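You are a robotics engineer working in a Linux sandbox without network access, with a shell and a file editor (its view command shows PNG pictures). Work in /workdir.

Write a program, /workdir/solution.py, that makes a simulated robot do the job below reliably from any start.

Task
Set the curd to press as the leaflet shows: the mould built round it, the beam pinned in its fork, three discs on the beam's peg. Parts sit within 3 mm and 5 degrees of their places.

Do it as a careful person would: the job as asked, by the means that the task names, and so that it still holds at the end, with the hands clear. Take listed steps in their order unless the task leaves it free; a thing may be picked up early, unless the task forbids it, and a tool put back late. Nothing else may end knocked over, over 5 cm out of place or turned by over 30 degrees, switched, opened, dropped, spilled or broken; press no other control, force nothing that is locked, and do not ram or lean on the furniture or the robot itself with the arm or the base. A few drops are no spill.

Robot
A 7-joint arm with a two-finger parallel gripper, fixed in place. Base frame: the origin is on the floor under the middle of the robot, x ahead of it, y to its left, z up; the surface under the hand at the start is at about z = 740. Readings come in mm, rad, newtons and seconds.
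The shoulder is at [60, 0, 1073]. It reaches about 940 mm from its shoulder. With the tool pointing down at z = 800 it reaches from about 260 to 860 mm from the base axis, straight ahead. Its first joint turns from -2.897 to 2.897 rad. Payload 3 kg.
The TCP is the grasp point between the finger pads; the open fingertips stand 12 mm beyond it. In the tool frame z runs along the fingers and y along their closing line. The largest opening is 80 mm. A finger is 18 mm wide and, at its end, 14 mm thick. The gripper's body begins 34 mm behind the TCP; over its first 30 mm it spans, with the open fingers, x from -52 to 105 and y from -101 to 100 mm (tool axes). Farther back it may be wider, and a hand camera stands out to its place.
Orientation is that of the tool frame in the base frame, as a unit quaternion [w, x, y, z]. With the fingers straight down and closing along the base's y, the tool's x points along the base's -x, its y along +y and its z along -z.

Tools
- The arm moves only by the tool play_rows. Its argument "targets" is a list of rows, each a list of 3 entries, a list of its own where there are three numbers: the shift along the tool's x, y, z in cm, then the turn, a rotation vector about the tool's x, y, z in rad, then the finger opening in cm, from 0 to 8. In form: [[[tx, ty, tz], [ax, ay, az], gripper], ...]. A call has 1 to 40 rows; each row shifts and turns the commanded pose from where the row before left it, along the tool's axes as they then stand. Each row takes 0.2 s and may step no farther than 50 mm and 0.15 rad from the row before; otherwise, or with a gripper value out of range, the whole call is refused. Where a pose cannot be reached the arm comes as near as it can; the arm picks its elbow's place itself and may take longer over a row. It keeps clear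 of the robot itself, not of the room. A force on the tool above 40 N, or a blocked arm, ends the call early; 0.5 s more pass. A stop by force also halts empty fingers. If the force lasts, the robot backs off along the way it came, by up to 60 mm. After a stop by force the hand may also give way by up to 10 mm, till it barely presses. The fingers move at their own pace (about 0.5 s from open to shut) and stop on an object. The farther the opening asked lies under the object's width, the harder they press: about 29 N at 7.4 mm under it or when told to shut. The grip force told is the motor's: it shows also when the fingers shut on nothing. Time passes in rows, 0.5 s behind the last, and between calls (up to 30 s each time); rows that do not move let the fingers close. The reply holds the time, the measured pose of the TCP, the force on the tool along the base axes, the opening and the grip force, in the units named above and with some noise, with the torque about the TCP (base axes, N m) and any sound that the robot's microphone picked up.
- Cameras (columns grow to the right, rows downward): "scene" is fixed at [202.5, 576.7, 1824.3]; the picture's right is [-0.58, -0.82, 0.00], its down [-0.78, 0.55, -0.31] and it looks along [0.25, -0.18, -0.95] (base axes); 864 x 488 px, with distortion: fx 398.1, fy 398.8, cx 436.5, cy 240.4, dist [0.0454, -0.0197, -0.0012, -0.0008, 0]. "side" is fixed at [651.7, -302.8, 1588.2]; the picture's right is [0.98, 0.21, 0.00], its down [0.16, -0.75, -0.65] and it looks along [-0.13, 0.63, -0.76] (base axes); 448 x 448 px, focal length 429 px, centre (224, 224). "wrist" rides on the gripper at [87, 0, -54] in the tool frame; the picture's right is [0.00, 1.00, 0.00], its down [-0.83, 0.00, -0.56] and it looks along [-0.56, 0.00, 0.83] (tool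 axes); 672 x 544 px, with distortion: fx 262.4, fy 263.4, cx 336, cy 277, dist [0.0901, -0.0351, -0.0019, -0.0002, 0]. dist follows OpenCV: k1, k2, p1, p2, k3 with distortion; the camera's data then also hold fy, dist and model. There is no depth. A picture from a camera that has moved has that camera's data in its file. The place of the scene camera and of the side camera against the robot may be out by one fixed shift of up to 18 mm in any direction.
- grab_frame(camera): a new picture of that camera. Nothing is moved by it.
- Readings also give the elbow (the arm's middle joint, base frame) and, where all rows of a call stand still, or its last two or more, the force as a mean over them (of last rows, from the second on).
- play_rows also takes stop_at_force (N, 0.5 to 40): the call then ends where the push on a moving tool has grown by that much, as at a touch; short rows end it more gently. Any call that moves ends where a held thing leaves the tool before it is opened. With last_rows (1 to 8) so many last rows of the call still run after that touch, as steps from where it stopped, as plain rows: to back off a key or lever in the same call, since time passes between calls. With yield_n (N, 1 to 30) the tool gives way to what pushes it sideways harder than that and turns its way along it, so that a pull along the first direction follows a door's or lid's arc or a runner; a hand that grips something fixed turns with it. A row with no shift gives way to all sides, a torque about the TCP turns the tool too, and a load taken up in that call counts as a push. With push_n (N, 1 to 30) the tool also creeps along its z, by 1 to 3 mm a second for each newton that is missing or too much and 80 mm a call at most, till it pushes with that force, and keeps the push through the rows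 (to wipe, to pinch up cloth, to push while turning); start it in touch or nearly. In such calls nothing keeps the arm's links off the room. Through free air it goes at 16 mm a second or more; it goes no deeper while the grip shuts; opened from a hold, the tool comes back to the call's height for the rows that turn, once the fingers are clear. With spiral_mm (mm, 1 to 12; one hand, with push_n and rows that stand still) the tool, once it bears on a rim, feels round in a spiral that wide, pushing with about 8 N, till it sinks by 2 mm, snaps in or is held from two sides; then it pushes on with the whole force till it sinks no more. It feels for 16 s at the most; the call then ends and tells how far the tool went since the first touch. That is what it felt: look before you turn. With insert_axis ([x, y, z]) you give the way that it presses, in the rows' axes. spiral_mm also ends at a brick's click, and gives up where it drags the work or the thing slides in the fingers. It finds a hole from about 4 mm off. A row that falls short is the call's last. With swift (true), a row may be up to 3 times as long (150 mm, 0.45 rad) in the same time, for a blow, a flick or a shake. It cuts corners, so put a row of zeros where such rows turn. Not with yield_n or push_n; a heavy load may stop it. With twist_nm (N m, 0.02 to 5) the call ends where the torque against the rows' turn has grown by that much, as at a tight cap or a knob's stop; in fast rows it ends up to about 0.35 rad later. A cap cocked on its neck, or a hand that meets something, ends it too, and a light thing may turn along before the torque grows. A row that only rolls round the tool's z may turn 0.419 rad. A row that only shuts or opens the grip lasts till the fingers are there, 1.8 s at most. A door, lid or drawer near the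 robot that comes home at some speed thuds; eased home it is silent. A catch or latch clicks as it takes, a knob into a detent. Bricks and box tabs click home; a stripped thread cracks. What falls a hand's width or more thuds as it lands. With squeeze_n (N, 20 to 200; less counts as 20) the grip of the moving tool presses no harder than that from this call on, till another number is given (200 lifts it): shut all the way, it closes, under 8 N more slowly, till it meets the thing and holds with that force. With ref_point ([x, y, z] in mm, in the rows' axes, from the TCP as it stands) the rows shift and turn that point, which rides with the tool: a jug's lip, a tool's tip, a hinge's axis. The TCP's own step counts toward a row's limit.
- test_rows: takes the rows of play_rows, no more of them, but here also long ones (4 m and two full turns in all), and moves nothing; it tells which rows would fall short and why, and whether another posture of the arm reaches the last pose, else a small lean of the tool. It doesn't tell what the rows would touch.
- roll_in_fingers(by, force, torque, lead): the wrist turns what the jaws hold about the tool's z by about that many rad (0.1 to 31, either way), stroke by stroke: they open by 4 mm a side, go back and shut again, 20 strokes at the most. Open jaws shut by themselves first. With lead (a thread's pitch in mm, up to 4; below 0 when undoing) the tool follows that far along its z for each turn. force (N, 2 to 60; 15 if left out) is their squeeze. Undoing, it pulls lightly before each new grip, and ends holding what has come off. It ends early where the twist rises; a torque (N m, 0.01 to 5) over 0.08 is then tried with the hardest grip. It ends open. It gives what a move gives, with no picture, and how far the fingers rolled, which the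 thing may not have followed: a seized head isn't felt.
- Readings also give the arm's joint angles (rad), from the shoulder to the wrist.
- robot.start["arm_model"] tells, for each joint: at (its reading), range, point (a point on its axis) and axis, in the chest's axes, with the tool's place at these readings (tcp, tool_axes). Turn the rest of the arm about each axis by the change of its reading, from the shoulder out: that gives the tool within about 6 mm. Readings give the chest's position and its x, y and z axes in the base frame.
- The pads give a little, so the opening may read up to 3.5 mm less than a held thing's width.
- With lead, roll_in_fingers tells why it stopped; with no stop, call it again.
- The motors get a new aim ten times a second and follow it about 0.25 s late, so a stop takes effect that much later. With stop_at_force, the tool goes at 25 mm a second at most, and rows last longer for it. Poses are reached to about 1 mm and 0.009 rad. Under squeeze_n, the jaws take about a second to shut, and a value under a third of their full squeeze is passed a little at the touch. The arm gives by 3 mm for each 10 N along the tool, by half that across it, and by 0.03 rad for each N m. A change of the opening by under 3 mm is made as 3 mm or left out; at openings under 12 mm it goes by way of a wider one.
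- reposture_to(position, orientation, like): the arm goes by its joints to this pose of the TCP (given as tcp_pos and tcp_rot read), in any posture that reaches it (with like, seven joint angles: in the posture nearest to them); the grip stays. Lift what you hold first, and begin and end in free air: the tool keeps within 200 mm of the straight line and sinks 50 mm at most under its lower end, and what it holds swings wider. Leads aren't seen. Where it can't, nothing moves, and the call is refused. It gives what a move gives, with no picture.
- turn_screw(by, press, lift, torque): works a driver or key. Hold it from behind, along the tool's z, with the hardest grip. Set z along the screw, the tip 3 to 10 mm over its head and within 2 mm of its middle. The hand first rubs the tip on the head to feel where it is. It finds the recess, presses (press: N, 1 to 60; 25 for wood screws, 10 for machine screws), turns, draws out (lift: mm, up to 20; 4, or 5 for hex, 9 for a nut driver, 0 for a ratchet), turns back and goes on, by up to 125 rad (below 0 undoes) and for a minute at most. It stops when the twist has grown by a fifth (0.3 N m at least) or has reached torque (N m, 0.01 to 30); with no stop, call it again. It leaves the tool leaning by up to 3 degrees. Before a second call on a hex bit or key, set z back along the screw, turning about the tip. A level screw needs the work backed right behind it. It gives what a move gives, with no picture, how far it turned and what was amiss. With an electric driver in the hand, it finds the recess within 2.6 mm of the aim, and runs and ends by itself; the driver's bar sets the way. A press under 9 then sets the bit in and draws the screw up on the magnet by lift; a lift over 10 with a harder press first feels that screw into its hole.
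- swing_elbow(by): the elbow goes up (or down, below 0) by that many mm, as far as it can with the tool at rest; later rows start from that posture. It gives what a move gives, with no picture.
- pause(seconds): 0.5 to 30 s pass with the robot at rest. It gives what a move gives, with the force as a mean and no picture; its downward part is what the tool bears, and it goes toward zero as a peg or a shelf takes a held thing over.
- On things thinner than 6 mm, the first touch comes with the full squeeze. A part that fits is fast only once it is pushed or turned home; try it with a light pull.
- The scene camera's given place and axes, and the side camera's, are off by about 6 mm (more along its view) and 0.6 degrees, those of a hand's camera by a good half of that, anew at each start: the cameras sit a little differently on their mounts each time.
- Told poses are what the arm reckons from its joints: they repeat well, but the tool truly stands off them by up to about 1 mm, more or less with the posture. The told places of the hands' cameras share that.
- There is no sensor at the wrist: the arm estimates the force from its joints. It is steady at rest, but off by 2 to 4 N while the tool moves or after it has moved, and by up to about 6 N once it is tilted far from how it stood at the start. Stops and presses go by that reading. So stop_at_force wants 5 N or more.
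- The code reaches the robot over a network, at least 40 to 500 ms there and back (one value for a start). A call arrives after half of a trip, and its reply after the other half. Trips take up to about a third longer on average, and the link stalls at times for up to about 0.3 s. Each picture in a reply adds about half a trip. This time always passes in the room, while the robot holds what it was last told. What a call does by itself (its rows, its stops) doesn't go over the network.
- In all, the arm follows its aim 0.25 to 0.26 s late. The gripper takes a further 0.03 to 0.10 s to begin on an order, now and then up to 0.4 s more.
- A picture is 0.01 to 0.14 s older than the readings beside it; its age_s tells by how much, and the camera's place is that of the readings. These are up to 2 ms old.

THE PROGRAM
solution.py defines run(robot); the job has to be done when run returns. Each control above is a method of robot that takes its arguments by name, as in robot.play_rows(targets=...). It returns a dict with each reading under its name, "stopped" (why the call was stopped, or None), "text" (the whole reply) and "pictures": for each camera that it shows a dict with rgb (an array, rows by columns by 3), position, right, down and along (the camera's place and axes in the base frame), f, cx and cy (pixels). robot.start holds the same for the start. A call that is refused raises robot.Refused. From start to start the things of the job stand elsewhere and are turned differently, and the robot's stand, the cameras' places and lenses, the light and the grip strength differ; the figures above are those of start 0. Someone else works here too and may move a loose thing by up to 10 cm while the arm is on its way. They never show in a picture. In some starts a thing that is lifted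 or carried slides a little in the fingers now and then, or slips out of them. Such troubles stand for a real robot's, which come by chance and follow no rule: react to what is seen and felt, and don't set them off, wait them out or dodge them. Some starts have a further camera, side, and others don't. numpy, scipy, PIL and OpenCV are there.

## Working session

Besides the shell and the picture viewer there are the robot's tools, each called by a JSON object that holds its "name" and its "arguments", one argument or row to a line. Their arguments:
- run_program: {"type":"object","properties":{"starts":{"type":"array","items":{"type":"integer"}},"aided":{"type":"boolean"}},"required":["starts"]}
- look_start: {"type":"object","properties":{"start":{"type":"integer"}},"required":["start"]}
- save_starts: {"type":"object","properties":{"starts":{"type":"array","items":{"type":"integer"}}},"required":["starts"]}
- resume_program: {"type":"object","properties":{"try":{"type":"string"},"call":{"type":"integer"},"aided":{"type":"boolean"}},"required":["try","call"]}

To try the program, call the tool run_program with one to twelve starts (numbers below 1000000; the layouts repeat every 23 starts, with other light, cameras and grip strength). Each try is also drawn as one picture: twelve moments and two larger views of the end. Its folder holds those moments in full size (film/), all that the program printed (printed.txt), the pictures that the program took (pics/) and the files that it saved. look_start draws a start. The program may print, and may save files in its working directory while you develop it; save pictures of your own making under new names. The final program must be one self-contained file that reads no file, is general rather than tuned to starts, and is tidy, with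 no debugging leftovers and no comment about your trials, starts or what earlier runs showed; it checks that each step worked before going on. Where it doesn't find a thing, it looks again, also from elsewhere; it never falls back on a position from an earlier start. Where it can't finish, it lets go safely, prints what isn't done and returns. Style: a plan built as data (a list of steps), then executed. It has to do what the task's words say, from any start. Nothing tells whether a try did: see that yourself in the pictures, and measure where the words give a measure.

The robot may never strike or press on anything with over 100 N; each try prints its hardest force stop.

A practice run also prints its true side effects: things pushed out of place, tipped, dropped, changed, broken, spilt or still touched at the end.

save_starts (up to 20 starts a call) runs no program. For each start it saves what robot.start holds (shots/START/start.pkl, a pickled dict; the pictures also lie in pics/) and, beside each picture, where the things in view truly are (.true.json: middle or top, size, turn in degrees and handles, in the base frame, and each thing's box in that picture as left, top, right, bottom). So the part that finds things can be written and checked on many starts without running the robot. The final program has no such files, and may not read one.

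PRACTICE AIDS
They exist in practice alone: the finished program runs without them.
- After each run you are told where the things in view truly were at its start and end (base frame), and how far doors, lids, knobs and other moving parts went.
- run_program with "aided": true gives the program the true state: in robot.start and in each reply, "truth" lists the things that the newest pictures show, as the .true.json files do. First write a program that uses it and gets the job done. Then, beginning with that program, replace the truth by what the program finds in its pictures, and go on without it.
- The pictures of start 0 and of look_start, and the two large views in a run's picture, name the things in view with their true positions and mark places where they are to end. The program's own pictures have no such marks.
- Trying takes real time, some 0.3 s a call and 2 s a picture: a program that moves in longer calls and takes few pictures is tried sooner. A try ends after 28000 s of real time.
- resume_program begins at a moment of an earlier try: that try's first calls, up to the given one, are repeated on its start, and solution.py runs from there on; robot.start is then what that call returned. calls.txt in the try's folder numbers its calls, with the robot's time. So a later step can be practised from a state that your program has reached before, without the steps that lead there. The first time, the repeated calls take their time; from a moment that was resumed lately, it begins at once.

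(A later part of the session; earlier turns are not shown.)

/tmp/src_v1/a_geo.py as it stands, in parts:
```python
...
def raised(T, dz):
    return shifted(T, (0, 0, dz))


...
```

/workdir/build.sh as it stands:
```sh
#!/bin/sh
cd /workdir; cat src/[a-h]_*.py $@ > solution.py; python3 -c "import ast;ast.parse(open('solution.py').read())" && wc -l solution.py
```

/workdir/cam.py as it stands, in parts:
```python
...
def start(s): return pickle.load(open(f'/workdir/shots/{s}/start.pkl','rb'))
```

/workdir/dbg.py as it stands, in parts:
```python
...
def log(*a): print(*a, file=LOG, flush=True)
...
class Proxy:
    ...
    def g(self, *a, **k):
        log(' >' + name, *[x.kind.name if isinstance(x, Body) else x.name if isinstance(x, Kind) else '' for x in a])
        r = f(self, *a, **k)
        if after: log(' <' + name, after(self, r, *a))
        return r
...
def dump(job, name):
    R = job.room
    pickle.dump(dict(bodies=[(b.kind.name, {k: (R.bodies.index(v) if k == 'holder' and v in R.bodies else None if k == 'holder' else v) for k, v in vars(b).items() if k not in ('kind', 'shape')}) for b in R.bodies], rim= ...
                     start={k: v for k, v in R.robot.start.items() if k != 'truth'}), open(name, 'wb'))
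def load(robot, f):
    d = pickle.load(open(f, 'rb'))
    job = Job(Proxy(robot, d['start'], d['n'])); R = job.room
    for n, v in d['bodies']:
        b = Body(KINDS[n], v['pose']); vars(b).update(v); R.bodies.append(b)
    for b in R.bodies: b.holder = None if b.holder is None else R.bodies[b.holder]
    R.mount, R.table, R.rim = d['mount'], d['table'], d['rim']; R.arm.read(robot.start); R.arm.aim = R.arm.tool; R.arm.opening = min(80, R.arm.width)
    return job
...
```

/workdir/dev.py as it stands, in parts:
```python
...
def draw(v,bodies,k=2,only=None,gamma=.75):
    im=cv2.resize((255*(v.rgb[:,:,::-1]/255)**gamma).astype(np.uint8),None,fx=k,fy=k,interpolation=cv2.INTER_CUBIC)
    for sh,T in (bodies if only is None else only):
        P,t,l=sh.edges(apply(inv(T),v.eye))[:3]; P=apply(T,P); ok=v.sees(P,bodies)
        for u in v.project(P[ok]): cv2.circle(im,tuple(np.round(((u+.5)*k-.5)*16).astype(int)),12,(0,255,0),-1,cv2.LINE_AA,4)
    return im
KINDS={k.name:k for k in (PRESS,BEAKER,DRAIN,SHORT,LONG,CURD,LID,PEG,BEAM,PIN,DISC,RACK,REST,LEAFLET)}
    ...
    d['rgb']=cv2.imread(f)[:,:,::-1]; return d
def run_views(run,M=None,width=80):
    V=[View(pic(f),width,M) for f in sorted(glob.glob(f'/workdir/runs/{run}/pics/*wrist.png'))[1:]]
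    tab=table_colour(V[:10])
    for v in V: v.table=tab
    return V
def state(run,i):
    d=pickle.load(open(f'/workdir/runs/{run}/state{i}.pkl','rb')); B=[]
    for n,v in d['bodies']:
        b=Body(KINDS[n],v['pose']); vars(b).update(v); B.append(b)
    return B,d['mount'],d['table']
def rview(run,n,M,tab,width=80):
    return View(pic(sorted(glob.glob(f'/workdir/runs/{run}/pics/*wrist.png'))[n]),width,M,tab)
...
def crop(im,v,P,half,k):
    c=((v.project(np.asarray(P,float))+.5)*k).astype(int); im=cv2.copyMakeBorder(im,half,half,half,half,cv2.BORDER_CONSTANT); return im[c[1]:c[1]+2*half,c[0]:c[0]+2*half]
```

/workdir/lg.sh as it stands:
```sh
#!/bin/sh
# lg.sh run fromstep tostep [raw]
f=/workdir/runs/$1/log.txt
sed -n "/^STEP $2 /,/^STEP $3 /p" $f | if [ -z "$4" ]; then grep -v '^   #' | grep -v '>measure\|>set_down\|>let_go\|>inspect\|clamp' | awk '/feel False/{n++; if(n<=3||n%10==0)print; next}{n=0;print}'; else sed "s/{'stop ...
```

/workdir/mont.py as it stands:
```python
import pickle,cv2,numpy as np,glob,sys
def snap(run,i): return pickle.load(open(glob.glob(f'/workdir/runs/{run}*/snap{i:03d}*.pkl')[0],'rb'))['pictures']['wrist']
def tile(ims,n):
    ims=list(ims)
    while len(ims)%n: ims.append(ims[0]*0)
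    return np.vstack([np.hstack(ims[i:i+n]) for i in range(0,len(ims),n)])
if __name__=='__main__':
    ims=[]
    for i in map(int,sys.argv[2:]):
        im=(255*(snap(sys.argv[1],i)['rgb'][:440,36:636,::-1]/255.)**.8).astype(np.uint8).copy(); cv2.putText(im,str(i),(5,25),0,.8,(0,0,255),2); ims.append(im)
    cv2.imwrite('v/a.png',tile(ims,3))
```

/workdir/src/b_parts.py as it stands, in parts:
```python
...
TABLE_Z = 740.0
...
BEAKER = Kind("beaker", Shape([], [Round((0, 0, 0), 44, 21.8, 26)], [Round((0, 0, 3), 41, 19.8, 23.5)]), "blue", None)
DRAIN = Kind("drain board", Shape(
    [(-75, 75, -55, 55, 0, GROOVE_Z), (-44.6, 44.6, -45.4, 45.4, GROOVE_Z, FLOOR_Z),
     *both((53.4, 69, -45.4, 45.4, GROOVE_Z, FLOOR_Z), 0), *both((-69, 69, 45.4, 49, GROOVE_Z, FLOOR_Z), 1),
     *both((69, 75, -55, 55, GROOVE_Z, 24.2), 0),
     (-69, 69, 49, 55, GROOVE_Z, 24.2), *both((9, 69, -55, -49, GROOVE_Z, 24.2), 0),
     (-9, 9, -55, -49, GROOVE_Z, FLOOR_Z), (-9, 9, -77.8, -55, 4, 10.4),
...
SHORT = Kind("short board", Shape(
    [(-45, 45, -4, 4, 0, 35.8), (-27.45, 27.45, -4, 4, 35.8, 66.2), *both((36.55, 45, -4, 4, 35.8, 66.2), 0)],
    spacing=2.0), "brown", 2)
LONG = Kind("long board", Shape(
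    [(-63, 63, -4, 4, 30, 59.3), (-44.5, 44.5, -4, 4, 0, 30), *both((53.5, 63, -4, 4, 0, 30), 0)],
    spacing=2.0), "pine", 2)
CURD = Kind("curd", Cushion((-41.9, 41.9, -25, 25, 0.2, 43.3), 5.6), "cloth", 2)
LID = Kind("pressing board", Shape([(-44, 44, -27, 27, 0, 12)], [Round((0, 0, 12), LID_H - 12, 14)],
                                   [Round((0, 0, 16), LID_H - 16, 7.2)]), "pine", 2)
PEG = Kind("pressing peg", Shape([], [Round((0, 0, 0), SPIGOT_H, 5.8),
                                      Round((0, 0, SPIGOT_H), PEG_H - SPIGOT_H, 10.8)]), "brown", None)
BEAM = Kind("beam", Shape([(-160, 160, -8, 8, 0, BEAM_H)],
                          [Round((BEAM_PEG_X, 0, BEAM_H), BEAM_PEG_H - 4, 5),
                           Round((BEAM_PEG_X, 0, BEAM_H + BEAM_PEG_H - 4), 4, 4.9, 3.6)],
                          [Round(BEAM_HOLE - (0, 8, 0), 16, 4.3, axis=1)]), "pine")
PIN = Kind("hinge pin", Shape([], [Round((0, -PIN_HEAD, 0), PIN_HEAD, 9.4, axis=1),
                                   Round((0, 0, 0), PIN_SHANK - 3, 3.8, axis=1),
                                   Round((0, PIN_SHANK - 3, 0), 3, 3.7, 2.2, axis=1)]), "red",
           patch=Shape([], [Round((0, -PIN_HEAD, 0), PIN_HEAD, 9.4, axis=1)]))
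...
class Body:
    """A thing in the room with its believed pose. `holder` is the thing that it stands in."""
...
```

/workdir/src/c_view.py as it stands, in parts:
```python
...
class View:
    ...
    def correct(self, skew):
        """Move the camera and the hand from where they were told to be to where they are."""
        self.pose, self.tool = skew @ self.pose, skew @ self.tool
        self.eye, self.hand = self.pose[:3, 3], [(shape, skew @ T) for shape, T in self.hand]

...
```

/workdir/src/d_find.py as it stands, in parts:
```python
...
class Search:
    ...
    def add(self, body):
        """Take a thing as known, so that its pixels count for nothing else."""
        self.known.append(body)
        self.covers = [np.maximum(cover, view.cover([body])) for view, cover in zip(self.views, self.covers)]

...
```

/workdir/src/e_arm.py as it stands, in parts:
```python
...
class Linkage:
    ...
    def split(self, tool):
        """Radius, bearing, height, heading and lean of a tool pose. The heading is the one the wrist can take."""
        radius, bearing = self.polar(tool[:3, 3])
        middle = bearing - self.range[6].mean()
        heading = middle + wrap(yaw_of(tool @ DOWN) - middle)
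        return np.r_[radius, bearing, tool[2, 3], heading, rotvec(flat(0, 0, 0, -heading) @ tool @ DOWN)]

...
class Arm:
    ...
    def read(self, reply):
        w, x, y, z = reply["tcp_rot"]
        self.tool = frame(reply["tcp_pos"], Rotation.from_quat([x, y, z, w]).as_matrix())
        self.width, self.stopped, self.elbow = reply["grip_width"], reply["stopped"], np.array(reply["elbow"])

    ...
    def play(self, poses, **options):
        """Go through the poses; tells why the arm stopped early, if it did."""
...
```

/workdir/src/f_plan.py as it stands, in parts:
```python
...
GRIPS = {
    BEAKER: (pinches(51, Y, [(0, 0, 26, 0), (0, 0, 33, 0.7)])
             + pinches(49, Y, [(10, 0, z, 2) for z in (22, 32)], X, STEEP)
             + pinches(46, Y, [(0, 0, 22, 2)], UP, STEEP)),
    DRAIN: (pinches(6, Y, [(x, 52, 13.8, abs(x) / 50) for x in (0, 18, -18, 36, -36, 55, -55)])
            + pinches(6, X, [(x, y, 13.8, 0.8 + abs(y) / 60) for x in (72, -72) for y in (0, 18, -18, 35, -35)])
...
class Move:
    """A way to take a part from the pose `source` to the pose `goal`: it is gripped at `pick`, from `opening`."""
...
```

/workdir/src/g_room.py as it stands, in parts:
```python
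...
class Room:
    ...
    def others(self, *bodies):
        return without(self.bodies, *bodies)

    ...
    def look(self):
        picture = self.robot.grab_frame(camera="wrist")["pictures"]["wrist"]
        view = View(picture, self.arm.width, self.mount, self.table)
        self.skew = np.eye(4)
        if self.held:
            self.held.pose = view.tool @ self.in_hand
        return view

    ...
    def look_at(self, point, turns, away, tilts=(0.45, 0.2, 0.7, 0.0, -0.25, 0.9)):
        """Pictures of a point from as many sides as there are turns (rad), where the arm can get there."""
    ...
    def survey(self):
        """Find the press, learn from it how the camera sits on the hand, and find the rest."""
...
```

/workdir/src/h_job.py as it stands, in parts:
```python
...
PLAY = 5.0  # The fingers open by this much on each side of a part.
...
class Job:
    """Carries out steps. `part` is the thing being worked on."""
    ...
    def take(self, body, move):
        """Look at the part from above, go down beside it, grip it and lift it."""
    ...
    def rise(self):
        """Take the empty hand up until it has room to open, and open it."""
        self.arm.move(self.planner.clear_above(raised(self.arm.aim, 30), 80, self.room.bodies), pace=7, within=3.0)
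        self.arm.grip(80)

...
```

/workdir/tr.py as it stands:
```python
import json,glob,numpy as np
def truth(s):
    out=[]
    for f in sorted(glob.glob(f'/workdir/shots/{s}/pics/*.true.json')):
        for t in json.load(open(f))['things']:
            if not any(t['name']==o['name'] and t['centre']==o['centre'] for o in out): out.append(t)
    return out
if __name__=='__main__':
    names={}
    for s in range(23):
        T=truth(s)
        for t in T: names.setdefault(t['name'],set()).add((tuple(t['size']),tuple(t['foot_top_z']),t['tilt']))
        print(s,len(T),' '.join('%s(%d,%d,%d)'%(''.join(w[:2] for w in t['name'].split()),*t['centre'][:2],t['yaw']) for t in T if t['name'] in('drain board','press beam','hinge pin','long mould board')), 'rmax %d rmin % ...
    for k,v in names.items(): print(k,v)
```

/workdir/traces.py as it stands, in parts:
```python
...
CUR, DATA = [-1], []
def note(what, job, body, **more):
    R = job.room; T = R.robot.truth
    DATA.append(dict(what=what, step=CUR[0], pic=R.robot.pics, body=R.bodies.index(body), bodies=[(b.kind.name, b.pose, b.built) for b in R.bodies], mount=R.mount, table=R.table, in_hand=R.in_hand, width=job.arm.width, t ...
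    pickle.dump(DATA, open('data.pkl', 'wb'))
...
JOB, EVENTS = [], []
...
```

```bash
cd /workdir; W=230 ./lg.sh 018_start13 10 11 raw | sed -n '13,62p'; echo; ./lg.sh 018_start12 2 5 | head -90
```

```text
 <measure [680.3 73.9 761.9 yaw -37.8 tilt 0.0] ev 0.84
   #408 t934 play 2  -> [671.9  62.3 789.5] F[ 0.  -0.6 -0.2] w28.4 g0 
   #409 t937 play 8 S7 -> [671.8  62.7 766.4] F[0.5 0.7 0.1] w28.4 g0 
   #410 t938 play 3 {'squeeze_n': 200} -> [671.7  62.7 766.3] F[0.6 0.8 0.2] w17.7 g26 
   #411 t941 play 6  -> [671.4  62.6 785.6] F[-0.4 -0.3 -0.5] w17.7 g26 
 >set_down   
   #412 t948 play 34  -> [287.2 406.4 945.2] F[-0.5 -0.7  1.3] w17.7 g26 
   #413 t950 play 2  -> [287.5 405.9 929.1] F[ 0.3 -0.3 -0.1] w17.7 g26 
   #414 picture 87
    TRUTH hinge pin [307.0, 426.0, 925.0] -44.0 90
 check_hand 0.71 change (-0.4 0.2 1.4 | -0.0 3.4 -0.0) skew@tool (-0.0 0.2 -0.8 | -0.1 0.0 0.0)
   #415 t952 play 2  -> [292.  410.6 930.1] F[-1.2 -1.6 -1.1] w17.7 g26 
   #416 t953 play 2  -> [291.4 409.7 930.2] F[-0.6 -0.8 -0.3] w17.7 g26 
   #417 t956 play 28 S12 -> [294.  412.7 929.5] F[-1.6 -0.9 -0.9] w17.7 g26 stop 9: F 
  feel False part [-160.3 -65.7 183.4 yaw -0.0 tilt 0.4]
   #418 t958 play 3  -> [292.8 411.1 929.8] F[-1.2  1.2 -0.7] w17.7 g26 
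   #419 t960 play 26 S12 -> [294.  413.  929.7] F[-2.1 -0.1 -0.6] w17.7 g26 stop 8: F 
  feel False part [-160.5 -65.5 183.7 yaw -0.1 tilt 0.2]
   #420 t961 play 3  -> [292.1 411.1 929.4] F[ 0.2  1.1 -0.8] w17.7 g26 
   #421 t964 play 26 S12 -> [294.2 413.2 928.1] F[0.1 0.  1.1] w17.7 g26 stop 8: F 
  feel False part [-160.5 -65.2 182.0 yaw -0.1 tilt 0.3]
   #422 t965 play 3  -> [292.2 412.2 929.8] F[0.9 0.2 0.8] w17.7 g26 
   #423 t968 play 26 S12 -> [293.7 413.8 929.3] F[-1.5 -1.   0.9] w17.7 g26 stop 7: F 
  feel False part [-161.3 -65.1 183.4 yaw -0.1 tilt 0.3]
   #424 t970 play 3  -> [293.8 410.  930.4] F[-1.  -0.3 -0.1] w17.7 g26 
   #425 t972 play 26 S12 -> [295.6 412.6 929.9] F[-1.4 -1.1 -0.5] w17.7 g27 stop 8: F 
  feel False part [-159.1 -64.6 184.0 yaw -0.1 tilt 0.3]
   #426 t974 play 3  -> [292.9 411.8 931.6] F[-0.3 -0.5 -1.3] w17.7 g26 
   #427 t976 play 25 S12 -> [294.7 413.9 931.1] F[-1.  -0.7 -0.6] w17.7 g26 stop 8: F 
  feel False part [-160.6 -64.3 185.1 yaw -0.2 tilt 0.1]
   #428 t977 play 3  -> [293.3 411.9 930.7] F[-0.3  0.8  0.3] w17.7 g26 
   #429 t980 play 25 S12 -> [295.3 413.8 929.2] F[ 0.2 -0.1 -0.3] w17.7 g26 stop 8: F 
  feel False part [-160.1 -64.0 183.2 yaw -0.2 tilt 0.2]
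   #430 t982 play 3  -> [293.7 412.1 928.4] F[0.9 0.2 0.3] w17.7 g26 
   #431 t984 play 25 S12 -> [295.6 414.1 927.9] F[ 0.2 -1.  -0.4] w17.7 g26 stop 8: F 
  feel False part [-160.1 -63.6 181.9 yaw -0.2 tilt 0.2]
   #432 t985 play 3  -> [292.8 412.9 930.3] F[ 1.3  0.2 -1.5] w17.7 g26 
   #433 t988 play 24 S12 -> [295.1 415.9 929.1] F[-1.5 -0.7 -0.8] w17.7 g26 stop 8: F 
  feel False part [-161.8 -62.7 183.0 yaw 0.1 tilt 0.3]
   #434 t990 play 3  -> [293.4 413.9 930. ] F[-0.1  1.  -1.3] w17.7 g26 
   #435 t992 play 23 S12 -> [295.7 416.6 928.8] F[-1.4 -0.7 -1. ] w17.7 g26 stop 8: F 
  feel False part [-161.9 -61.7 182.9 yaw 0.0 tilt 0.3]
   #436 t994 play 3  -> [294.3 414.9 928. ] F[ 0.1  0.3 -0.3] w17.7 g26 
   #437 t996 play 22 S12 -> [296.3 416.9 927.8] F[ 0.5  0.6 -0.2] w18.0 g26 stop 9: F 
  feel False part [-161.7 -61.1 181.9 yaw 0.0 tilt 0.3]
   #438 t998 play 3  -> [293.1 416.4 930.5] F[ 1.9  0.6 -0.6] w18.0 g26 
   #439 t1003 play 22 S12 -> [308.  431.7 930.5] F[-2.5 -2.6  2.3] w18.0 g26 
  feel True part [-163.8 -42.3 184.6 yaw -0.0 tilt 0.5]
   #440 t1010 play 27 S26 -> [323.5 446.  929.3] F[-1.5 -2.3  1. ] w18.6 g26 stop 27: F 
  feel True part [-163.0 -21.3 183.3 yaw -0.0 tilt 0.4]

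STEP 2 short board into the inner groove after call 100
 direct cost 0.9 grip [-32.     0.    55.89] lean 25 open 18.0
 >take short board 
 <measure [109.3 650.4 745.9 yaw -131.6 tilt 0.1] ev 0.93
 <measure [109.4 650.4 745.9 yaw -131.6 tilt 0.1] ev 0.86
    TRUTH short mould board [360.0, 535.0, 866.0] 45.0 5
 check_hand 0.78 change (0.1 -0.0 0.1 | 0.0 -0.0 0.0) skew@tool (0.8 0.5 -0.4 | 0.0 0.1 -0.0)
  feel True part [-49.3 -2.2 67.8 yaw -90.2 tilt 5.3]
  feel True part [-49.0 0.7 67.7 yaw -90.2 tilt 5.5]
  feel True part [-48.8 1.4 64.3 yaw -90.1 tilt 0.3]
  feel True part [-48.9 1.6 61.4 yaw -90.0 tilt 0.1]
    TRUTH short mould board [359.0, 534.0, 835.0] 45.0 0
 <inspect True score 0.79 miss (0.4 0.4 0.5 | 0.2 0.1 -0.0) inB [-48.6 0.4 61.5 yaw -90.0 tilt 0.0]
STEP 3 short board into the outer groove after call 127
 direct cost 0.0 grip [18.  0. 53.] lean -0 open 18.0
 >take short board 
 <measure [81.2 675.8 745.9 yaw 48.4 tilt 0.1] ev 0.94
 <measure [81.3 676.0 746.0 yaw 48.3 tilt 0.1] ev 0.81
    TRUTH short mould board [428.0, 464.0, 866.0] 45.0 5
 check_hand 0.67 change (0.0 0.0 -0.1 | 0.0 -0.0 -0.0) skew@tool (-0.5 -0.2 -0.9 | -0.0 -0.1 0.0)
  feel False part [49.5 -1.3 72.3 yaw 90.1 tilt 5.3]
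  feel False part [49.4 -1.2 71.7 yaw 90.0 tilt 5.1]
  feel False part [49.6 -0.9 71.8 yaw 90.1 tilt 4.8]
  feel True part [49.0 -1.2 67.9 yaw 90.1 tilt 5.2]
  feel False part [49.0 0.7 68.2 yaw 90.1 tilt 5.3]
  feel True part [48.8 0.9 64.4 yaw 90.1 tilt 0.3]
  feel True part [49.1 0.9 61.4 yaw 90.1 tilt 0.2]
    TRUTH short mould board [428.0, 464.0, 835.0] 45.0 0
 <inspect True score 0.83 miss (0.2 0.4 0.2 | 0.1 -0.1 0.0) inB [49.4 0.4 61.5 yaw 90.0 tilt 0.0]
STEP 4 curd between the boards after call 161
 direct cost 0.3 grip [ 0.    0.   30.15] lean -16 open 60.0
 >take curd 
 <measure [498.1 358.6 740.0 yaw 79.6 tilt 0.0] ev 0.92
 <measure [498.1 358.7 740.0 yaw 79.6 tilt 0.0] ev 0.95
    TRUTH curd bundle [402.0, 492.0, 877.0] 135.0 25
 check_hand 0.24 change (6.6 -0.1 -0.8 | -0.0 13.7 -0.0) skew@tool (-0.0 -0.2 -0.5 | -0.2 -0.1 -0.0)
    TRUTH curd bundle [400.0, 494.0, 875.0] 135.0 25
 check_hand 0.35 change (8.6 -0.1 -0.9 | -0.0 15.4 0.0) skew@tool (-0.3 0.1 -0.3 | -0.2 -0.1 0.0)
    TRUTH curd bundle [398.0, 496.0, 878.0] 135.0 20
 check_hand 0.51 change (-10.2 0.0 4.7 | 0.0 -18.7 -0.0) skew@tool (-0.0 -0.9 -0.5 | 0.1 -0.1 -0.0)
  feel False part [-0.9 0.5 109.7 yaw 179.9 tilt 0.2]
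  feel False part [-1.0 0.6 109.5 yaw 179.9 tilt 0.2]
  feel False part [-1.5 0.4 109.6 yaw -179.6 tilt 0.1]
  feel False part [-3.0 0.7 109.4 yaw 179.9 tilt 0.1]
    TRUTH short mould board [435.0, 458.0, 838.0] 45.0 17
    TRUTH curd bundle [406.0, 487.0, 884.0] 135.0 48
 check_hand 0.33 change (-10.1 -0.0 2.7 | -0.0 -15.8 0.0) skew@tool (-0.3 -0.5 -0.6 | 0.0 -0.0 -0.1)
    TRUTH curd bundle [414.0, 481.0, 887.0] 134.0 64
 check_hand 0.41 change (-0.9 0.0 5.3 | -0.0 -6.4 0.0) skew@tool (-1.0 0.0 -0.9 | -0.0 -0.1 -0.0)
    TRUTH curd bundle [414.0, 480.0, 896.0] 134.0 70
 check_hand 0.27 change (0.0 -0.0 -0.0 | -0.0 -0.0 0.0) skew@tool (-0.8 -0.1 -0.6 | -0.0 -0.2 -0.0)
  feel False part [1.0 0.2 97.1 yaw 179.9 tilt 0.1]
  feel False part [1.2 0.6 96.9 yaw 179.9 tilt 0.3]
  feel False part [-0.7 0.1 96.6 yaw 179.9 tilt 0.1]
  feel False part [-2.8 0.4 96.5 yaw -179.6 tilt 0.2]
    TRUTH curd bundle [414.0, 480.0, 898.0] 135.0 71
 check_hand 0.27 change (12.2 -0.0 2.9 | -0.0 16.9 0.0) skew@tool (-0.6 0.2 -0.6 | -0.1 -0.1 -0.0)
    TRUTH curd bundle [410.0, 484.0, 894.0] 135.0 54
 check_hand 0.35 change (1.5 0.1 4.0 | 0.0 1.3 0.0) skew@tool (-0.2 -0.2 -0.6 | -0.0 -0.0 -0.0)
    TRUTH curd bundle [409.0, 485.0, 897.0] 135.0 53
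 check_hand 0.33 change (-0.0 -0.1 0.0 | -0.0 -0.0 -0.0) skew@tool (-0.2 -0.5 -0.6 | 0.0 -0.0 -0.0)
  feel False part [1.8 0.2 94.4 yaw -179.9 tilt 0.2]
  feel False part [1.2 0.1 94.5 yaw -179.8 tilt 0.1]
  feel False part [-0.6 0.6 94.5 yaw -179.9 tilt 0.1]
  feel False part [-3.1 0.7 94.5 yaw -179.9 tilt 0.2]
 TROUBLE the curd does not go in
 >recover
 TROUBLE it slipped out of the fingers
 >recover
 >find curd 
    TRUTH short mould board [481.0, 370.0, 744.0] 44.0 90
    TRUTH curd bundle [606.0, 370.0, 762.0] 33.0 0
    TRUTH pin rest [593.0, 276.0, 752.0] -40.0 0
 <find [607.4 370.5 740.0 yaw 33.0 tilt 0.0]
 direct cost 0.1 grip [ 0.  0. 28.] lean 0 open 60.0
 >take curd 
 <measure [607.3 370.8 740.0 yaw 32.9 tilt 0.0] ev 0.94
 <measure [607.4 370.7 740.1 yaw 32.9 tilt 0.0] ev 0.93
    TRUTH curd bundle [395.0, 498.0, 901.0] 136.0 0
 check_hand 0.46 change (0.1 0.0 0.2 | 0.0 0.0 0.0) skew@tool (-0.6 -0.1 -0.2 | -0.1 -0.1 -0.0)
  feel True part [0.3 0.4 68.4 yaw 180.0 tilt 0.3]
    TRUTH curd bundle [395.0, 499.0, 831.0] 135.0 0
 <inspect True score 0.92 miss (1.6 0.0 0.1 | 0.1 -0.5 -0.0) inB [1.6 1.7 68.4 yaw 180.0 tilt 0.0]
STEP 5 long board onto the far slots after call 298
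```

```bash
cd /workdir; cat >> dev.py <<'EOF'
def data(run): return pickle.load(open(f'/workdir/runs/{run}/data.pkl','rb'))
def scene_of(run,d):
    B=[Body(KINDS[n],T,built) for n,T,built in d['bodies']]; v=rview(run,d['pic'],d['mount'],d['table'],d['width'])
    if 'skew' in d: v.correct(d['skew'])
    return B,B[d['body']],v
def label(im,t): cv2.putText(im,t,(4,16),0,.5,(0,255,255),1,cv2.LINE_AA); return im
EOF
cat > /tmp/m.py <<'EOF'
from dev import *
ims=[]
for run,pick in (('018_start13',None),('018_start12',4)):
    seen=set()
    for d in data(run):
        if d['what']!='hand' or (pick is None and d['step'] in seen) or (pick and d['step']!=pick) or d['step'] in (3,6): continue
        seen.add(d['step']); B,b,v=scene_of(run,d)
        ims.append(label(draw(v,B,1,[b])[60:500,136:536].copy(),'%s %d'%(b.kind.name,d['pic'])))
        if len(ims)==12: break
cv2.imwrite('v/a.png',np.vstack([np.hstack(ims[i:i+4]) for i in (0,4,8)]))
EOF
rm -f v/a.png; ./py /tmp/m.py; W=170 ./lg.sh 018_start12 4 5 raw | sed -n '14,26p'
```

```text
   #168 t380 play 2  -> [498.  358.8 801.2] F[1.8 1.1 1.8] w59.6 g0 
   #169 t383 play 11 S7 -> [497.9 358.3 770.6] F[ 0.  -0.2  1.9] w59.6 g0 
   #170 t385 play 3 {'squeeze_n': 20} -> [497.7 358.2 770.3] F[-0.2  0.9  1.3] w50.9 g19 
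   #171 t387 play 6  -> [498.3 358.7 791. ] F[0.7 1.  0.3] w50.8 g19 
 >set_down   
   #172 t391 play 19  -> [394.7 498.  923.9] F[ 0.8 -0.5  2.8] w50.6 g18 
   #173 t393 play 2  -> [393.9 498.4 907.8] F[ 0.5 -0.7  2.5] w50.8 g19 
   #174 t394 play 2  -> [395.4 498.7 908.4] F[ 0.3 -0.7  2.3] w50.8 g19 
   #175 picture 46
    TRUTH curd bundle [402.0, 492.0, 877.0] 135.0 25
 check_hand 0.24 change (6.6 -0.1 -0.8 | -0.0 13.7 -0.0) skew@tool (-0.0 -0.2 -0.5 | -0.2 -0.1 -0.0)
   #176 t396 play 4  -> [395.3 498.2 907.8] F[-0.7  0.4  0.2] w50.8 g18 
   #177 picture 47
```

View /workdir/v/a.png

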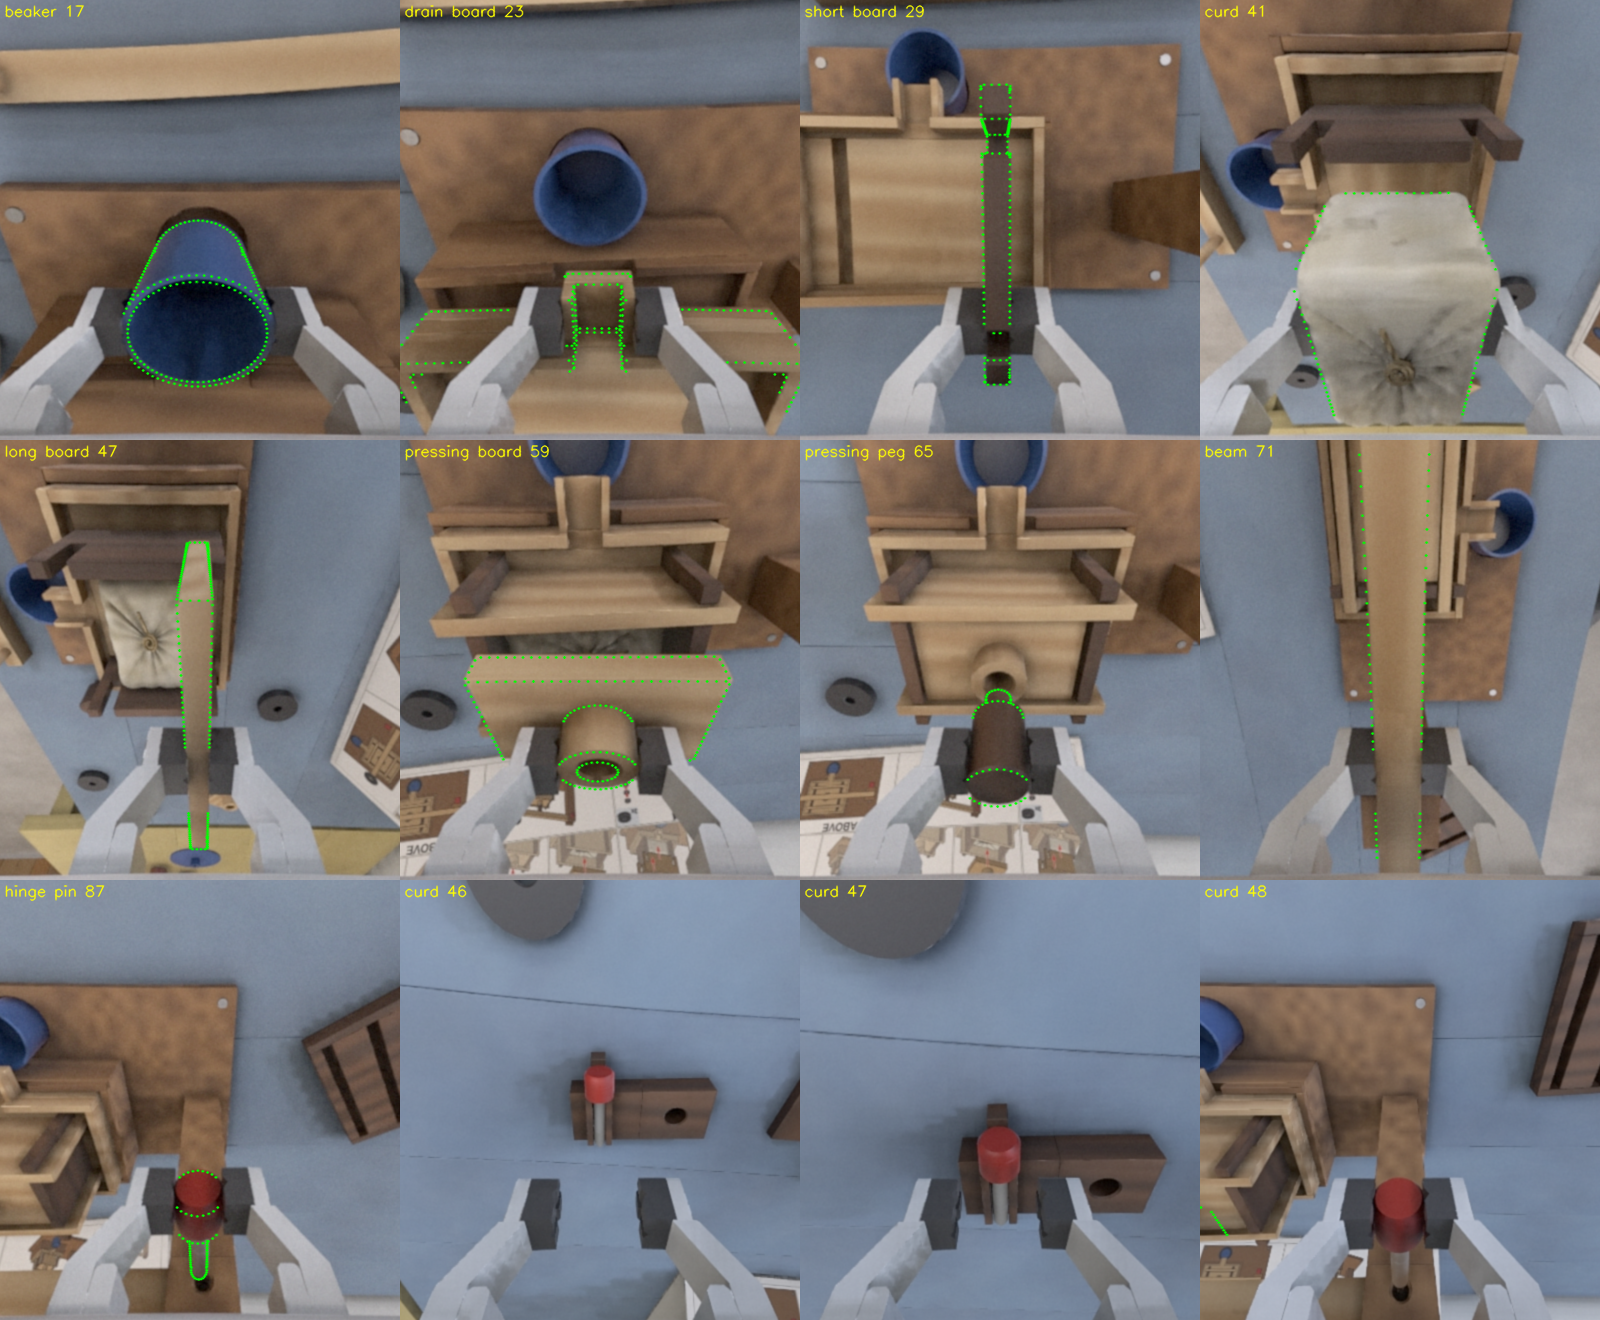

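```bash
cd /workdir; ls runs/018_start12/pics | head -5; ls runs/018_start12/pics | wc -l; ls runs/018_start12/pics | tail -3; grep -c picture runs/018_start12/log.txt; ls runs/018_start13/pics | wc -l;  grep -c picture runs/018_start13/log.txt; du -sh runs; df -h /workdir | tail -1; cat runs/018_start12/pics/$(ls runs/018_start12/pics | grep json | sed -n 30p) | head -c 600; ls runs/018_start12 runs/018_start12/film
```

```text
000_scene.json
000_scene.png
000_side.json
000_side.png
000_wrist.json
284
996_wrist.png
998_wrist.json
998_wrist.png
139
224
109
2.0G	runs
/dev/vda        252G  3.5G   78G   5% /
{"position": [249.8, 850.4, 875.1], "right": [0.4983, -0.867, 0.0005], "down": [-0.8554, -0.4916, 0.1629], "along": [-0.1411, -0.0816, -0.9867], "f": 262.4, "cx": 336.0, "cy": 277.0, "fy": 263.4, "dist": [0.0901, -0.0351, -0.0019, -0.0002, 0], "model": "radial", "age_s": 0.131}runs/018_start12:
calls.txt
data.pkl
film
film.png
log.txt
pics
printed.txt
solution.py
state-1.pkl
state0.pkl
state1.pkl
state10.pkl
state11.pkl
state12.pkl
state13.pkl
state2.pkl
state3.pkl
state4.pkl
state5.pkl
state6.pkl
state7.pkl
state8.pkl
state9.pkl

runs/018_start12/film:
00_0s.png
01_64s.png
02_146s.png
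03_229s.png
04_355s.png
05_542s.png
06_758s.png
07_1035s.png
08_1274s.png
09_1568s.png
10_1835s.png
11_2147s.png
```

```bash
cd /workdir; python3 - <<'EOF'
s=open('dev.py').read()
s=s.replace("sorted(glob.glob(f'/workdir/runs/{run}/pics/*wrist.png'))","wrist_files(run)")
s=s.replace("def run_views(","def wrist_files(run): return sorted(glob.glob(f'/workdir/runs/{run}/pics/*wrist.png'),key=lambda f:int(os.path.basename(f).split('_')[0]))\ndef run_views(")
open('dev.py','w').write(s)
EOF
cat > /tmp/m.py <<'EOF'
from dev import *
ims=[]
for run,pick,n,half,k in (('018_start12',4,4,200,1),('018_start13',10,1,200,3),('018_start15',10,1,200,3),('018_start19',10,1,200,3),('018_start20',10,1,200,3)):
    D=[d for d in data(run) if d['what']=='hand' and d['step']==pick][:n]
    for d in D:
        B,b,v=scene_of(run,d)
        ims.append(label(crop(draw(v,B,k,[b] if k==1 else [b,B[0]]),v,b.middle,half,k).copy(),'%s %s %d'%(run[4:],b.kind.name,d['pic'])))
cv2.imwrite('v/a.png',np.vstack([np.hstack(ims[i:i+4]) for i in (0,4)]))
EOF
rm -f v/a.png; ./py /tmp/m.py; for s in 15 19 20 12; do ./lg.sh 018_start$s 10 11 | grep 'check\|feel\|TRUTH h'; done
```

```text
    TRUTH hinge pin [418.0, 386.0, 924.0] -90.0 90
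 check_hand 0.46 change (0.1 -0.0 0.1 | -0.0 0.0 -0.0) skew@tool (-0.0 -0.1 -1.3 | -0.1 0.1 0.0)
    TRUTH hinge pin [422.0, 385.0, 925.0] -90.0 90
 check_hand 0.63 change (0.1 -0.0 0.2 | 0.0 0.0 -0.0) skew@tool (-0.1 0.0 -1.1 | -0.1 0.1 0.1)
  feel True part [-160.2 -41.6 183.9 yaw -0.2 tilt 0.4]
  feel True part [-160.1 -20.3 183.5 yaw 0.2 tilt 0.5]
    TRUTH hinge pin [473.0, 385.0, 924.0] -89.0 92
    TRUTH hinge pin [469.0, 335.0, 925.0] -90.0 90
 check_hand 0.65 change (0.2 0.1 0.3 | -0.0 0.0 -0.0) skew@tool (-0.2 -0.4 -0.2 | 0.1 -0.1 0.0)
  feel True part [-160.0 -42.6 184.2 yaw -0.1 tilt 0.3]
  feel True part [-160.2 -20.6 183.6 yaw 0.1 tilt 0.4]
    TRUTH hinge pin [523.0, 335.0, 924.0] -89.0 91
    TRUTH hinge pin [307.0, 568.0, 924.0] -44.0 90
 check_hand 0.47 change (0.0 0.1 0.1 | -0.0 0.0 -0.0) skew@tool (-0.0 -0.7 -0.7 | 0.1 -0.0 -0.0)
  feel True part [-160.2 -42.4 184.3 yaw -0.0 tilt 0.3]
  feel True part [-160.5 -20.3 183.8 yaw 0.1 tilt 0.5]
    TRUTH hinge pin [345.0, 607.0, 924.0] -45.0 91
    TRUTH hinge pin [236.0, 568.0, 925.0] -45.0 90
 check_hand 0.41 change (0.1 0.1 0.1 | 0.0 0.0 -0.0) skew@tool (0.1 -0.6 -0.0 | 0.1 0.0 0.0)
  feel True part [-160.6 -42.8 184.3 yaw 0.0 tilt 0.2]
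  feel True part [-160.2 -20.6 183.7 yaw 0.1 tilt 0.5]
    TRUTH hinge pin [274.0, 607.0, 924.0] -45.0 92
```

View /workdir/v/a.png

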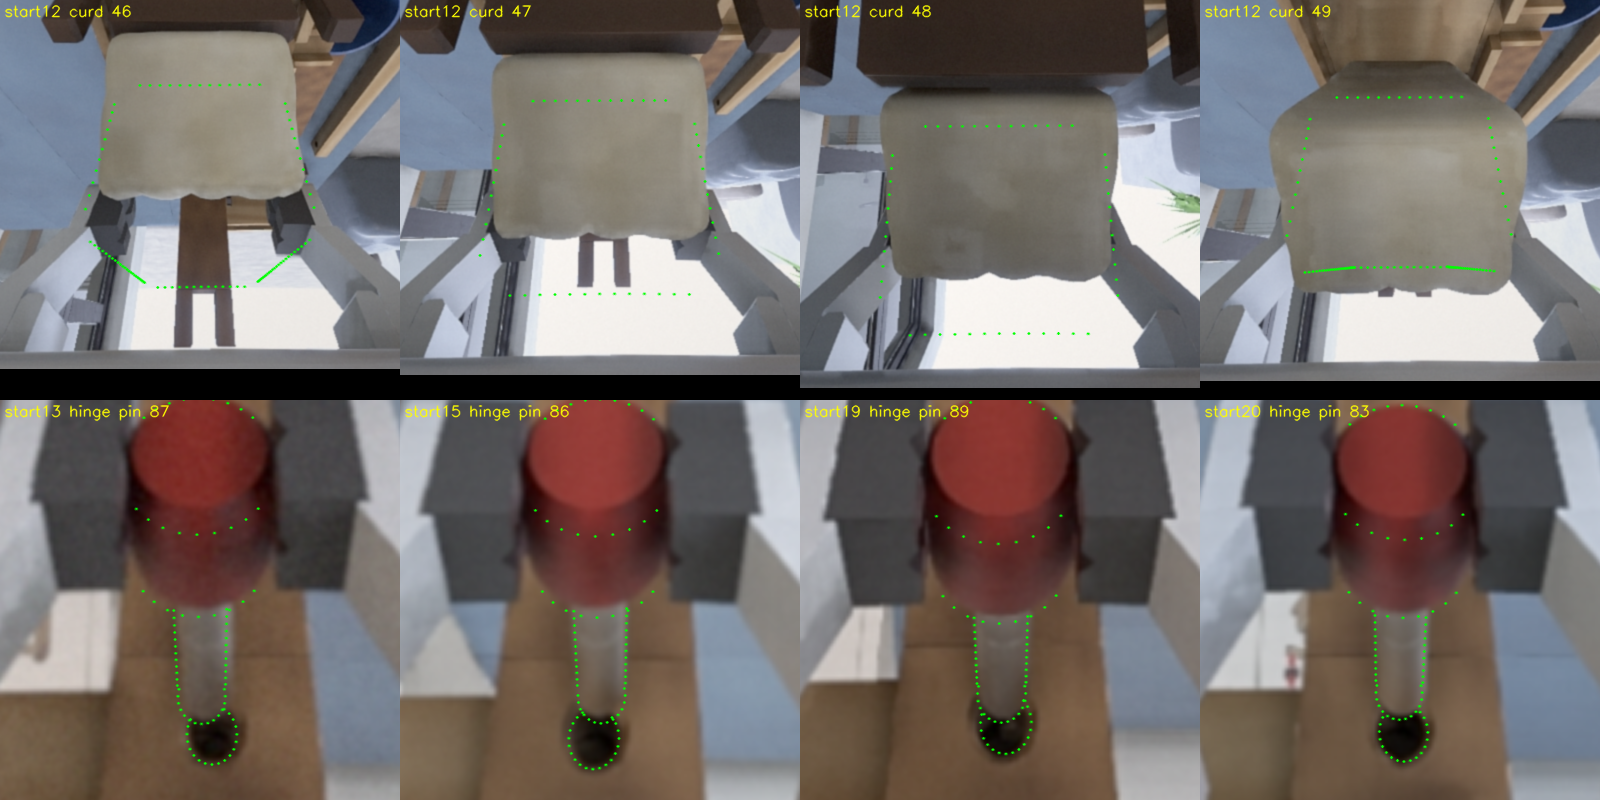

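```bash
cd /workdir; cat > /tmp/m.py <<'EOF'
from dev import *
ims=[]
for run,i,ns,P in (('018_start9',3,(38,39,40),(299,468,761)),('018_start13',10,(93,94,95),(299,408,762))):
    B,M,tab=state(run,i)
    for n in ns:
        v=rview(run,n,M,tab); ims.append(label(crop(draw(v,B,3,[]),v,P,260,3).copy(),'%s %d'%(run,n)))
cv2.imwrite('v/a.png',np.vstack([np.hstack(ims[i:i+3]) for i in (0,3)]))
EOF
rm -f v/a.png; ./py /tmp/m.py;  ./lg.sh 018_start13 10 11 raw | grep 'find\|picture\|TRUTH h' | head -20
```

```text
   #405 picture 85
   #407 picture 86
   #414 picture 87
    TRUTH hinge pin [307.0, 426.0, 925.0] -44.0 90
   #444 picture 88
    TRUTH hinge pin [299.0, 408.0, 762.0] -33.0 82
   #446 picture 89
   #448 picture 90
   #450 picture 91
   #454 picture 92
 >find hinge pin 
   #459 picture 93
   #461 picture 94
   #463 picture 95
   #466 picture 96
   #468 picture 97
   #470 picture 98
   #472 picture 99
   #474 picture 100
   #476 picture 101
```

View /workdir/v/a.png

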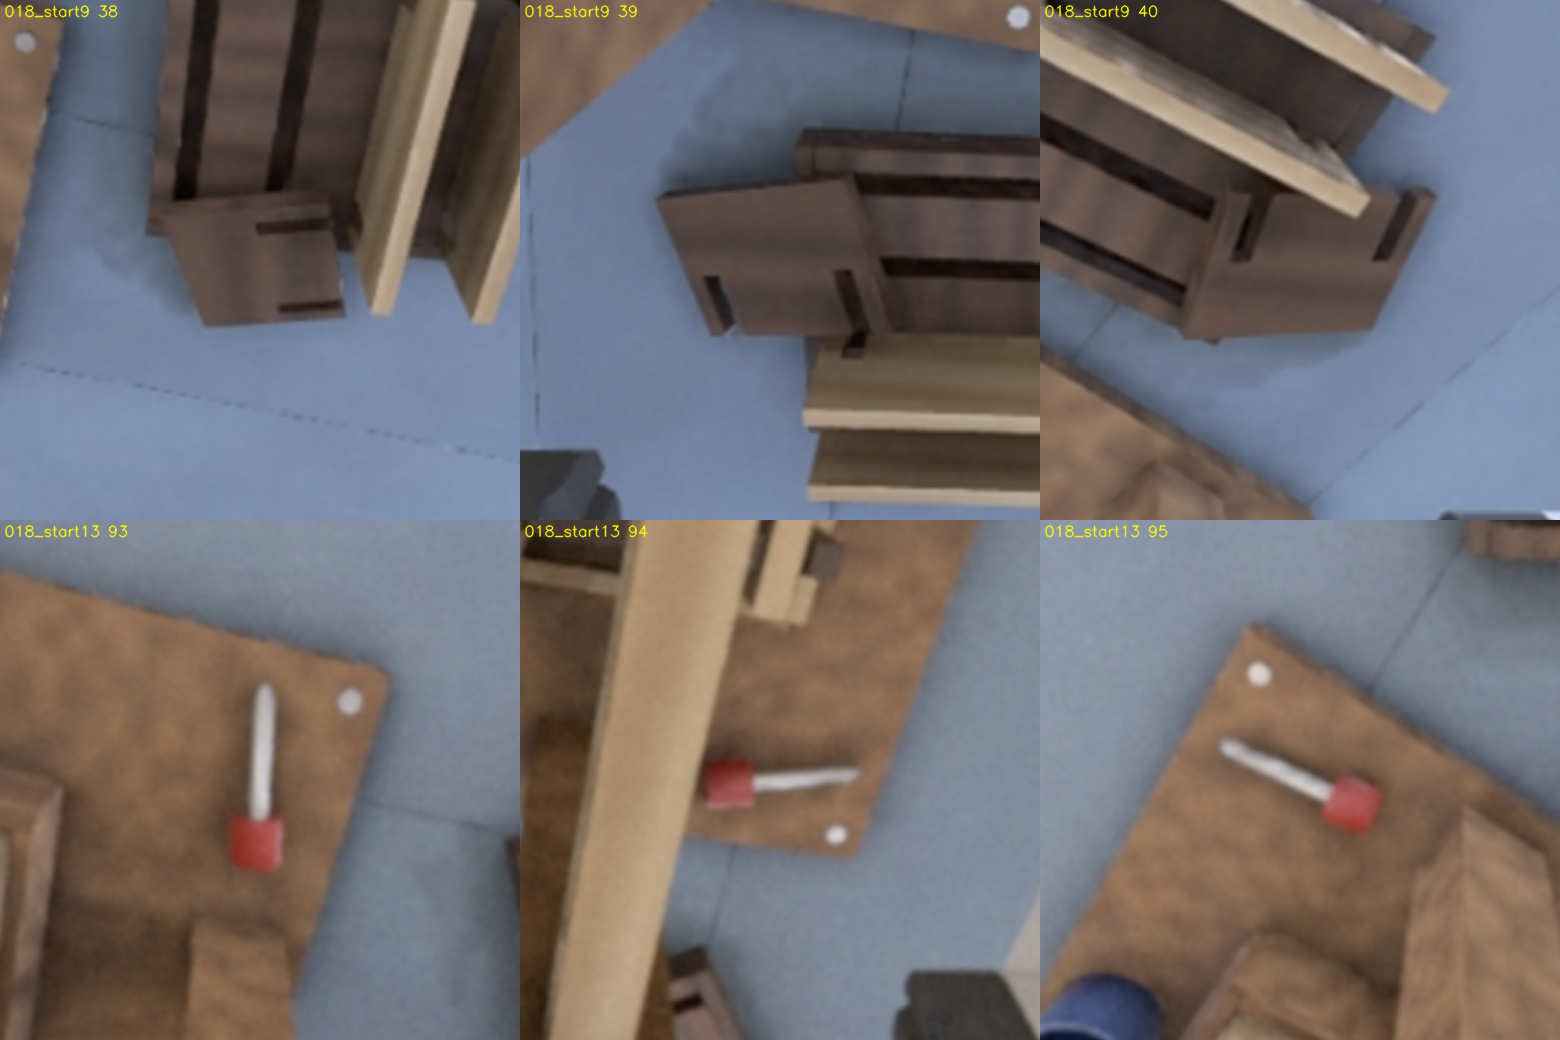

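```bash
cd /workdir; cat > /tmp/drop.py <<'EOF'
def run(robot):
    job = Job(Proxy(robot, robot.start)); JOB.append(job); R, arm = job.room, job.arm
    R.survey(); dump(job, 'state-1.pkl'); rng = np.random.default_rng(int(abs(robot.start['tcp_pos'][0]) * 10))
    order = [BEAKER, PEG, PIN, LID, CURD, SHORT, SHORT, LONG, LONG, DRAIN, BEAM]
    for kind in order:
        try:
            body = [b for b in R.bodies if b.kind is kind][0]
            move = Move()
            for grip in sorted(GRIPS[kind], key=lambda g: g.cost):
                m = job.planner.pick(kind, grip, body.pose, R.others(body), PLAY, move.cost - 0.05)
                if m.grip: move = m
            if not move.grip: log('no grip', kind.name); continue
            job.take(body, move)
            R.look(); note('ref', job, body)
            h = rng.uniform(40, 110); arm.move(raised(arm.aim, h), within=3.)
            R.held = None; arm.opening, arm.held_width = min(80, arm.width + 14), 0
            arm.play([raised(arm.aim, 15), raised(arm.aim, 30), raised(arm.aim, 30)]); arm.grip(80); job.rise()
            note('before', job, body); first = R.robot.pics + 1; R.bodies.remove(body); truths = []
            point = np.r_[arm.tool[:2, 3], TABLE_Z + 20]
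            for turn in (2.9, 1.5, 0, -1.3):
                R.look_at(point, (turn,), 290, (0.5, 0.3, 0.7, 0.1, -0.25)); truths += R.robot.truth
            DATA[-1].update(what='drop', pics=list(range(first, R.robot.pics + 1)), truth=truths, h=h, point=point); pickle.dump(DATA, open('data.pkl', 'wb'))
            log('DROP', kind.name, h)
        except Trouble as e:
            log('trouble', e); R.held = None; arm.grip(max(arm.opening, arm.width + 10)); job.rise()
    print('ok')
EOF
./build.sh dbg.py traces.py /tmp/drop.py
```

```text
1744 solution.py
```

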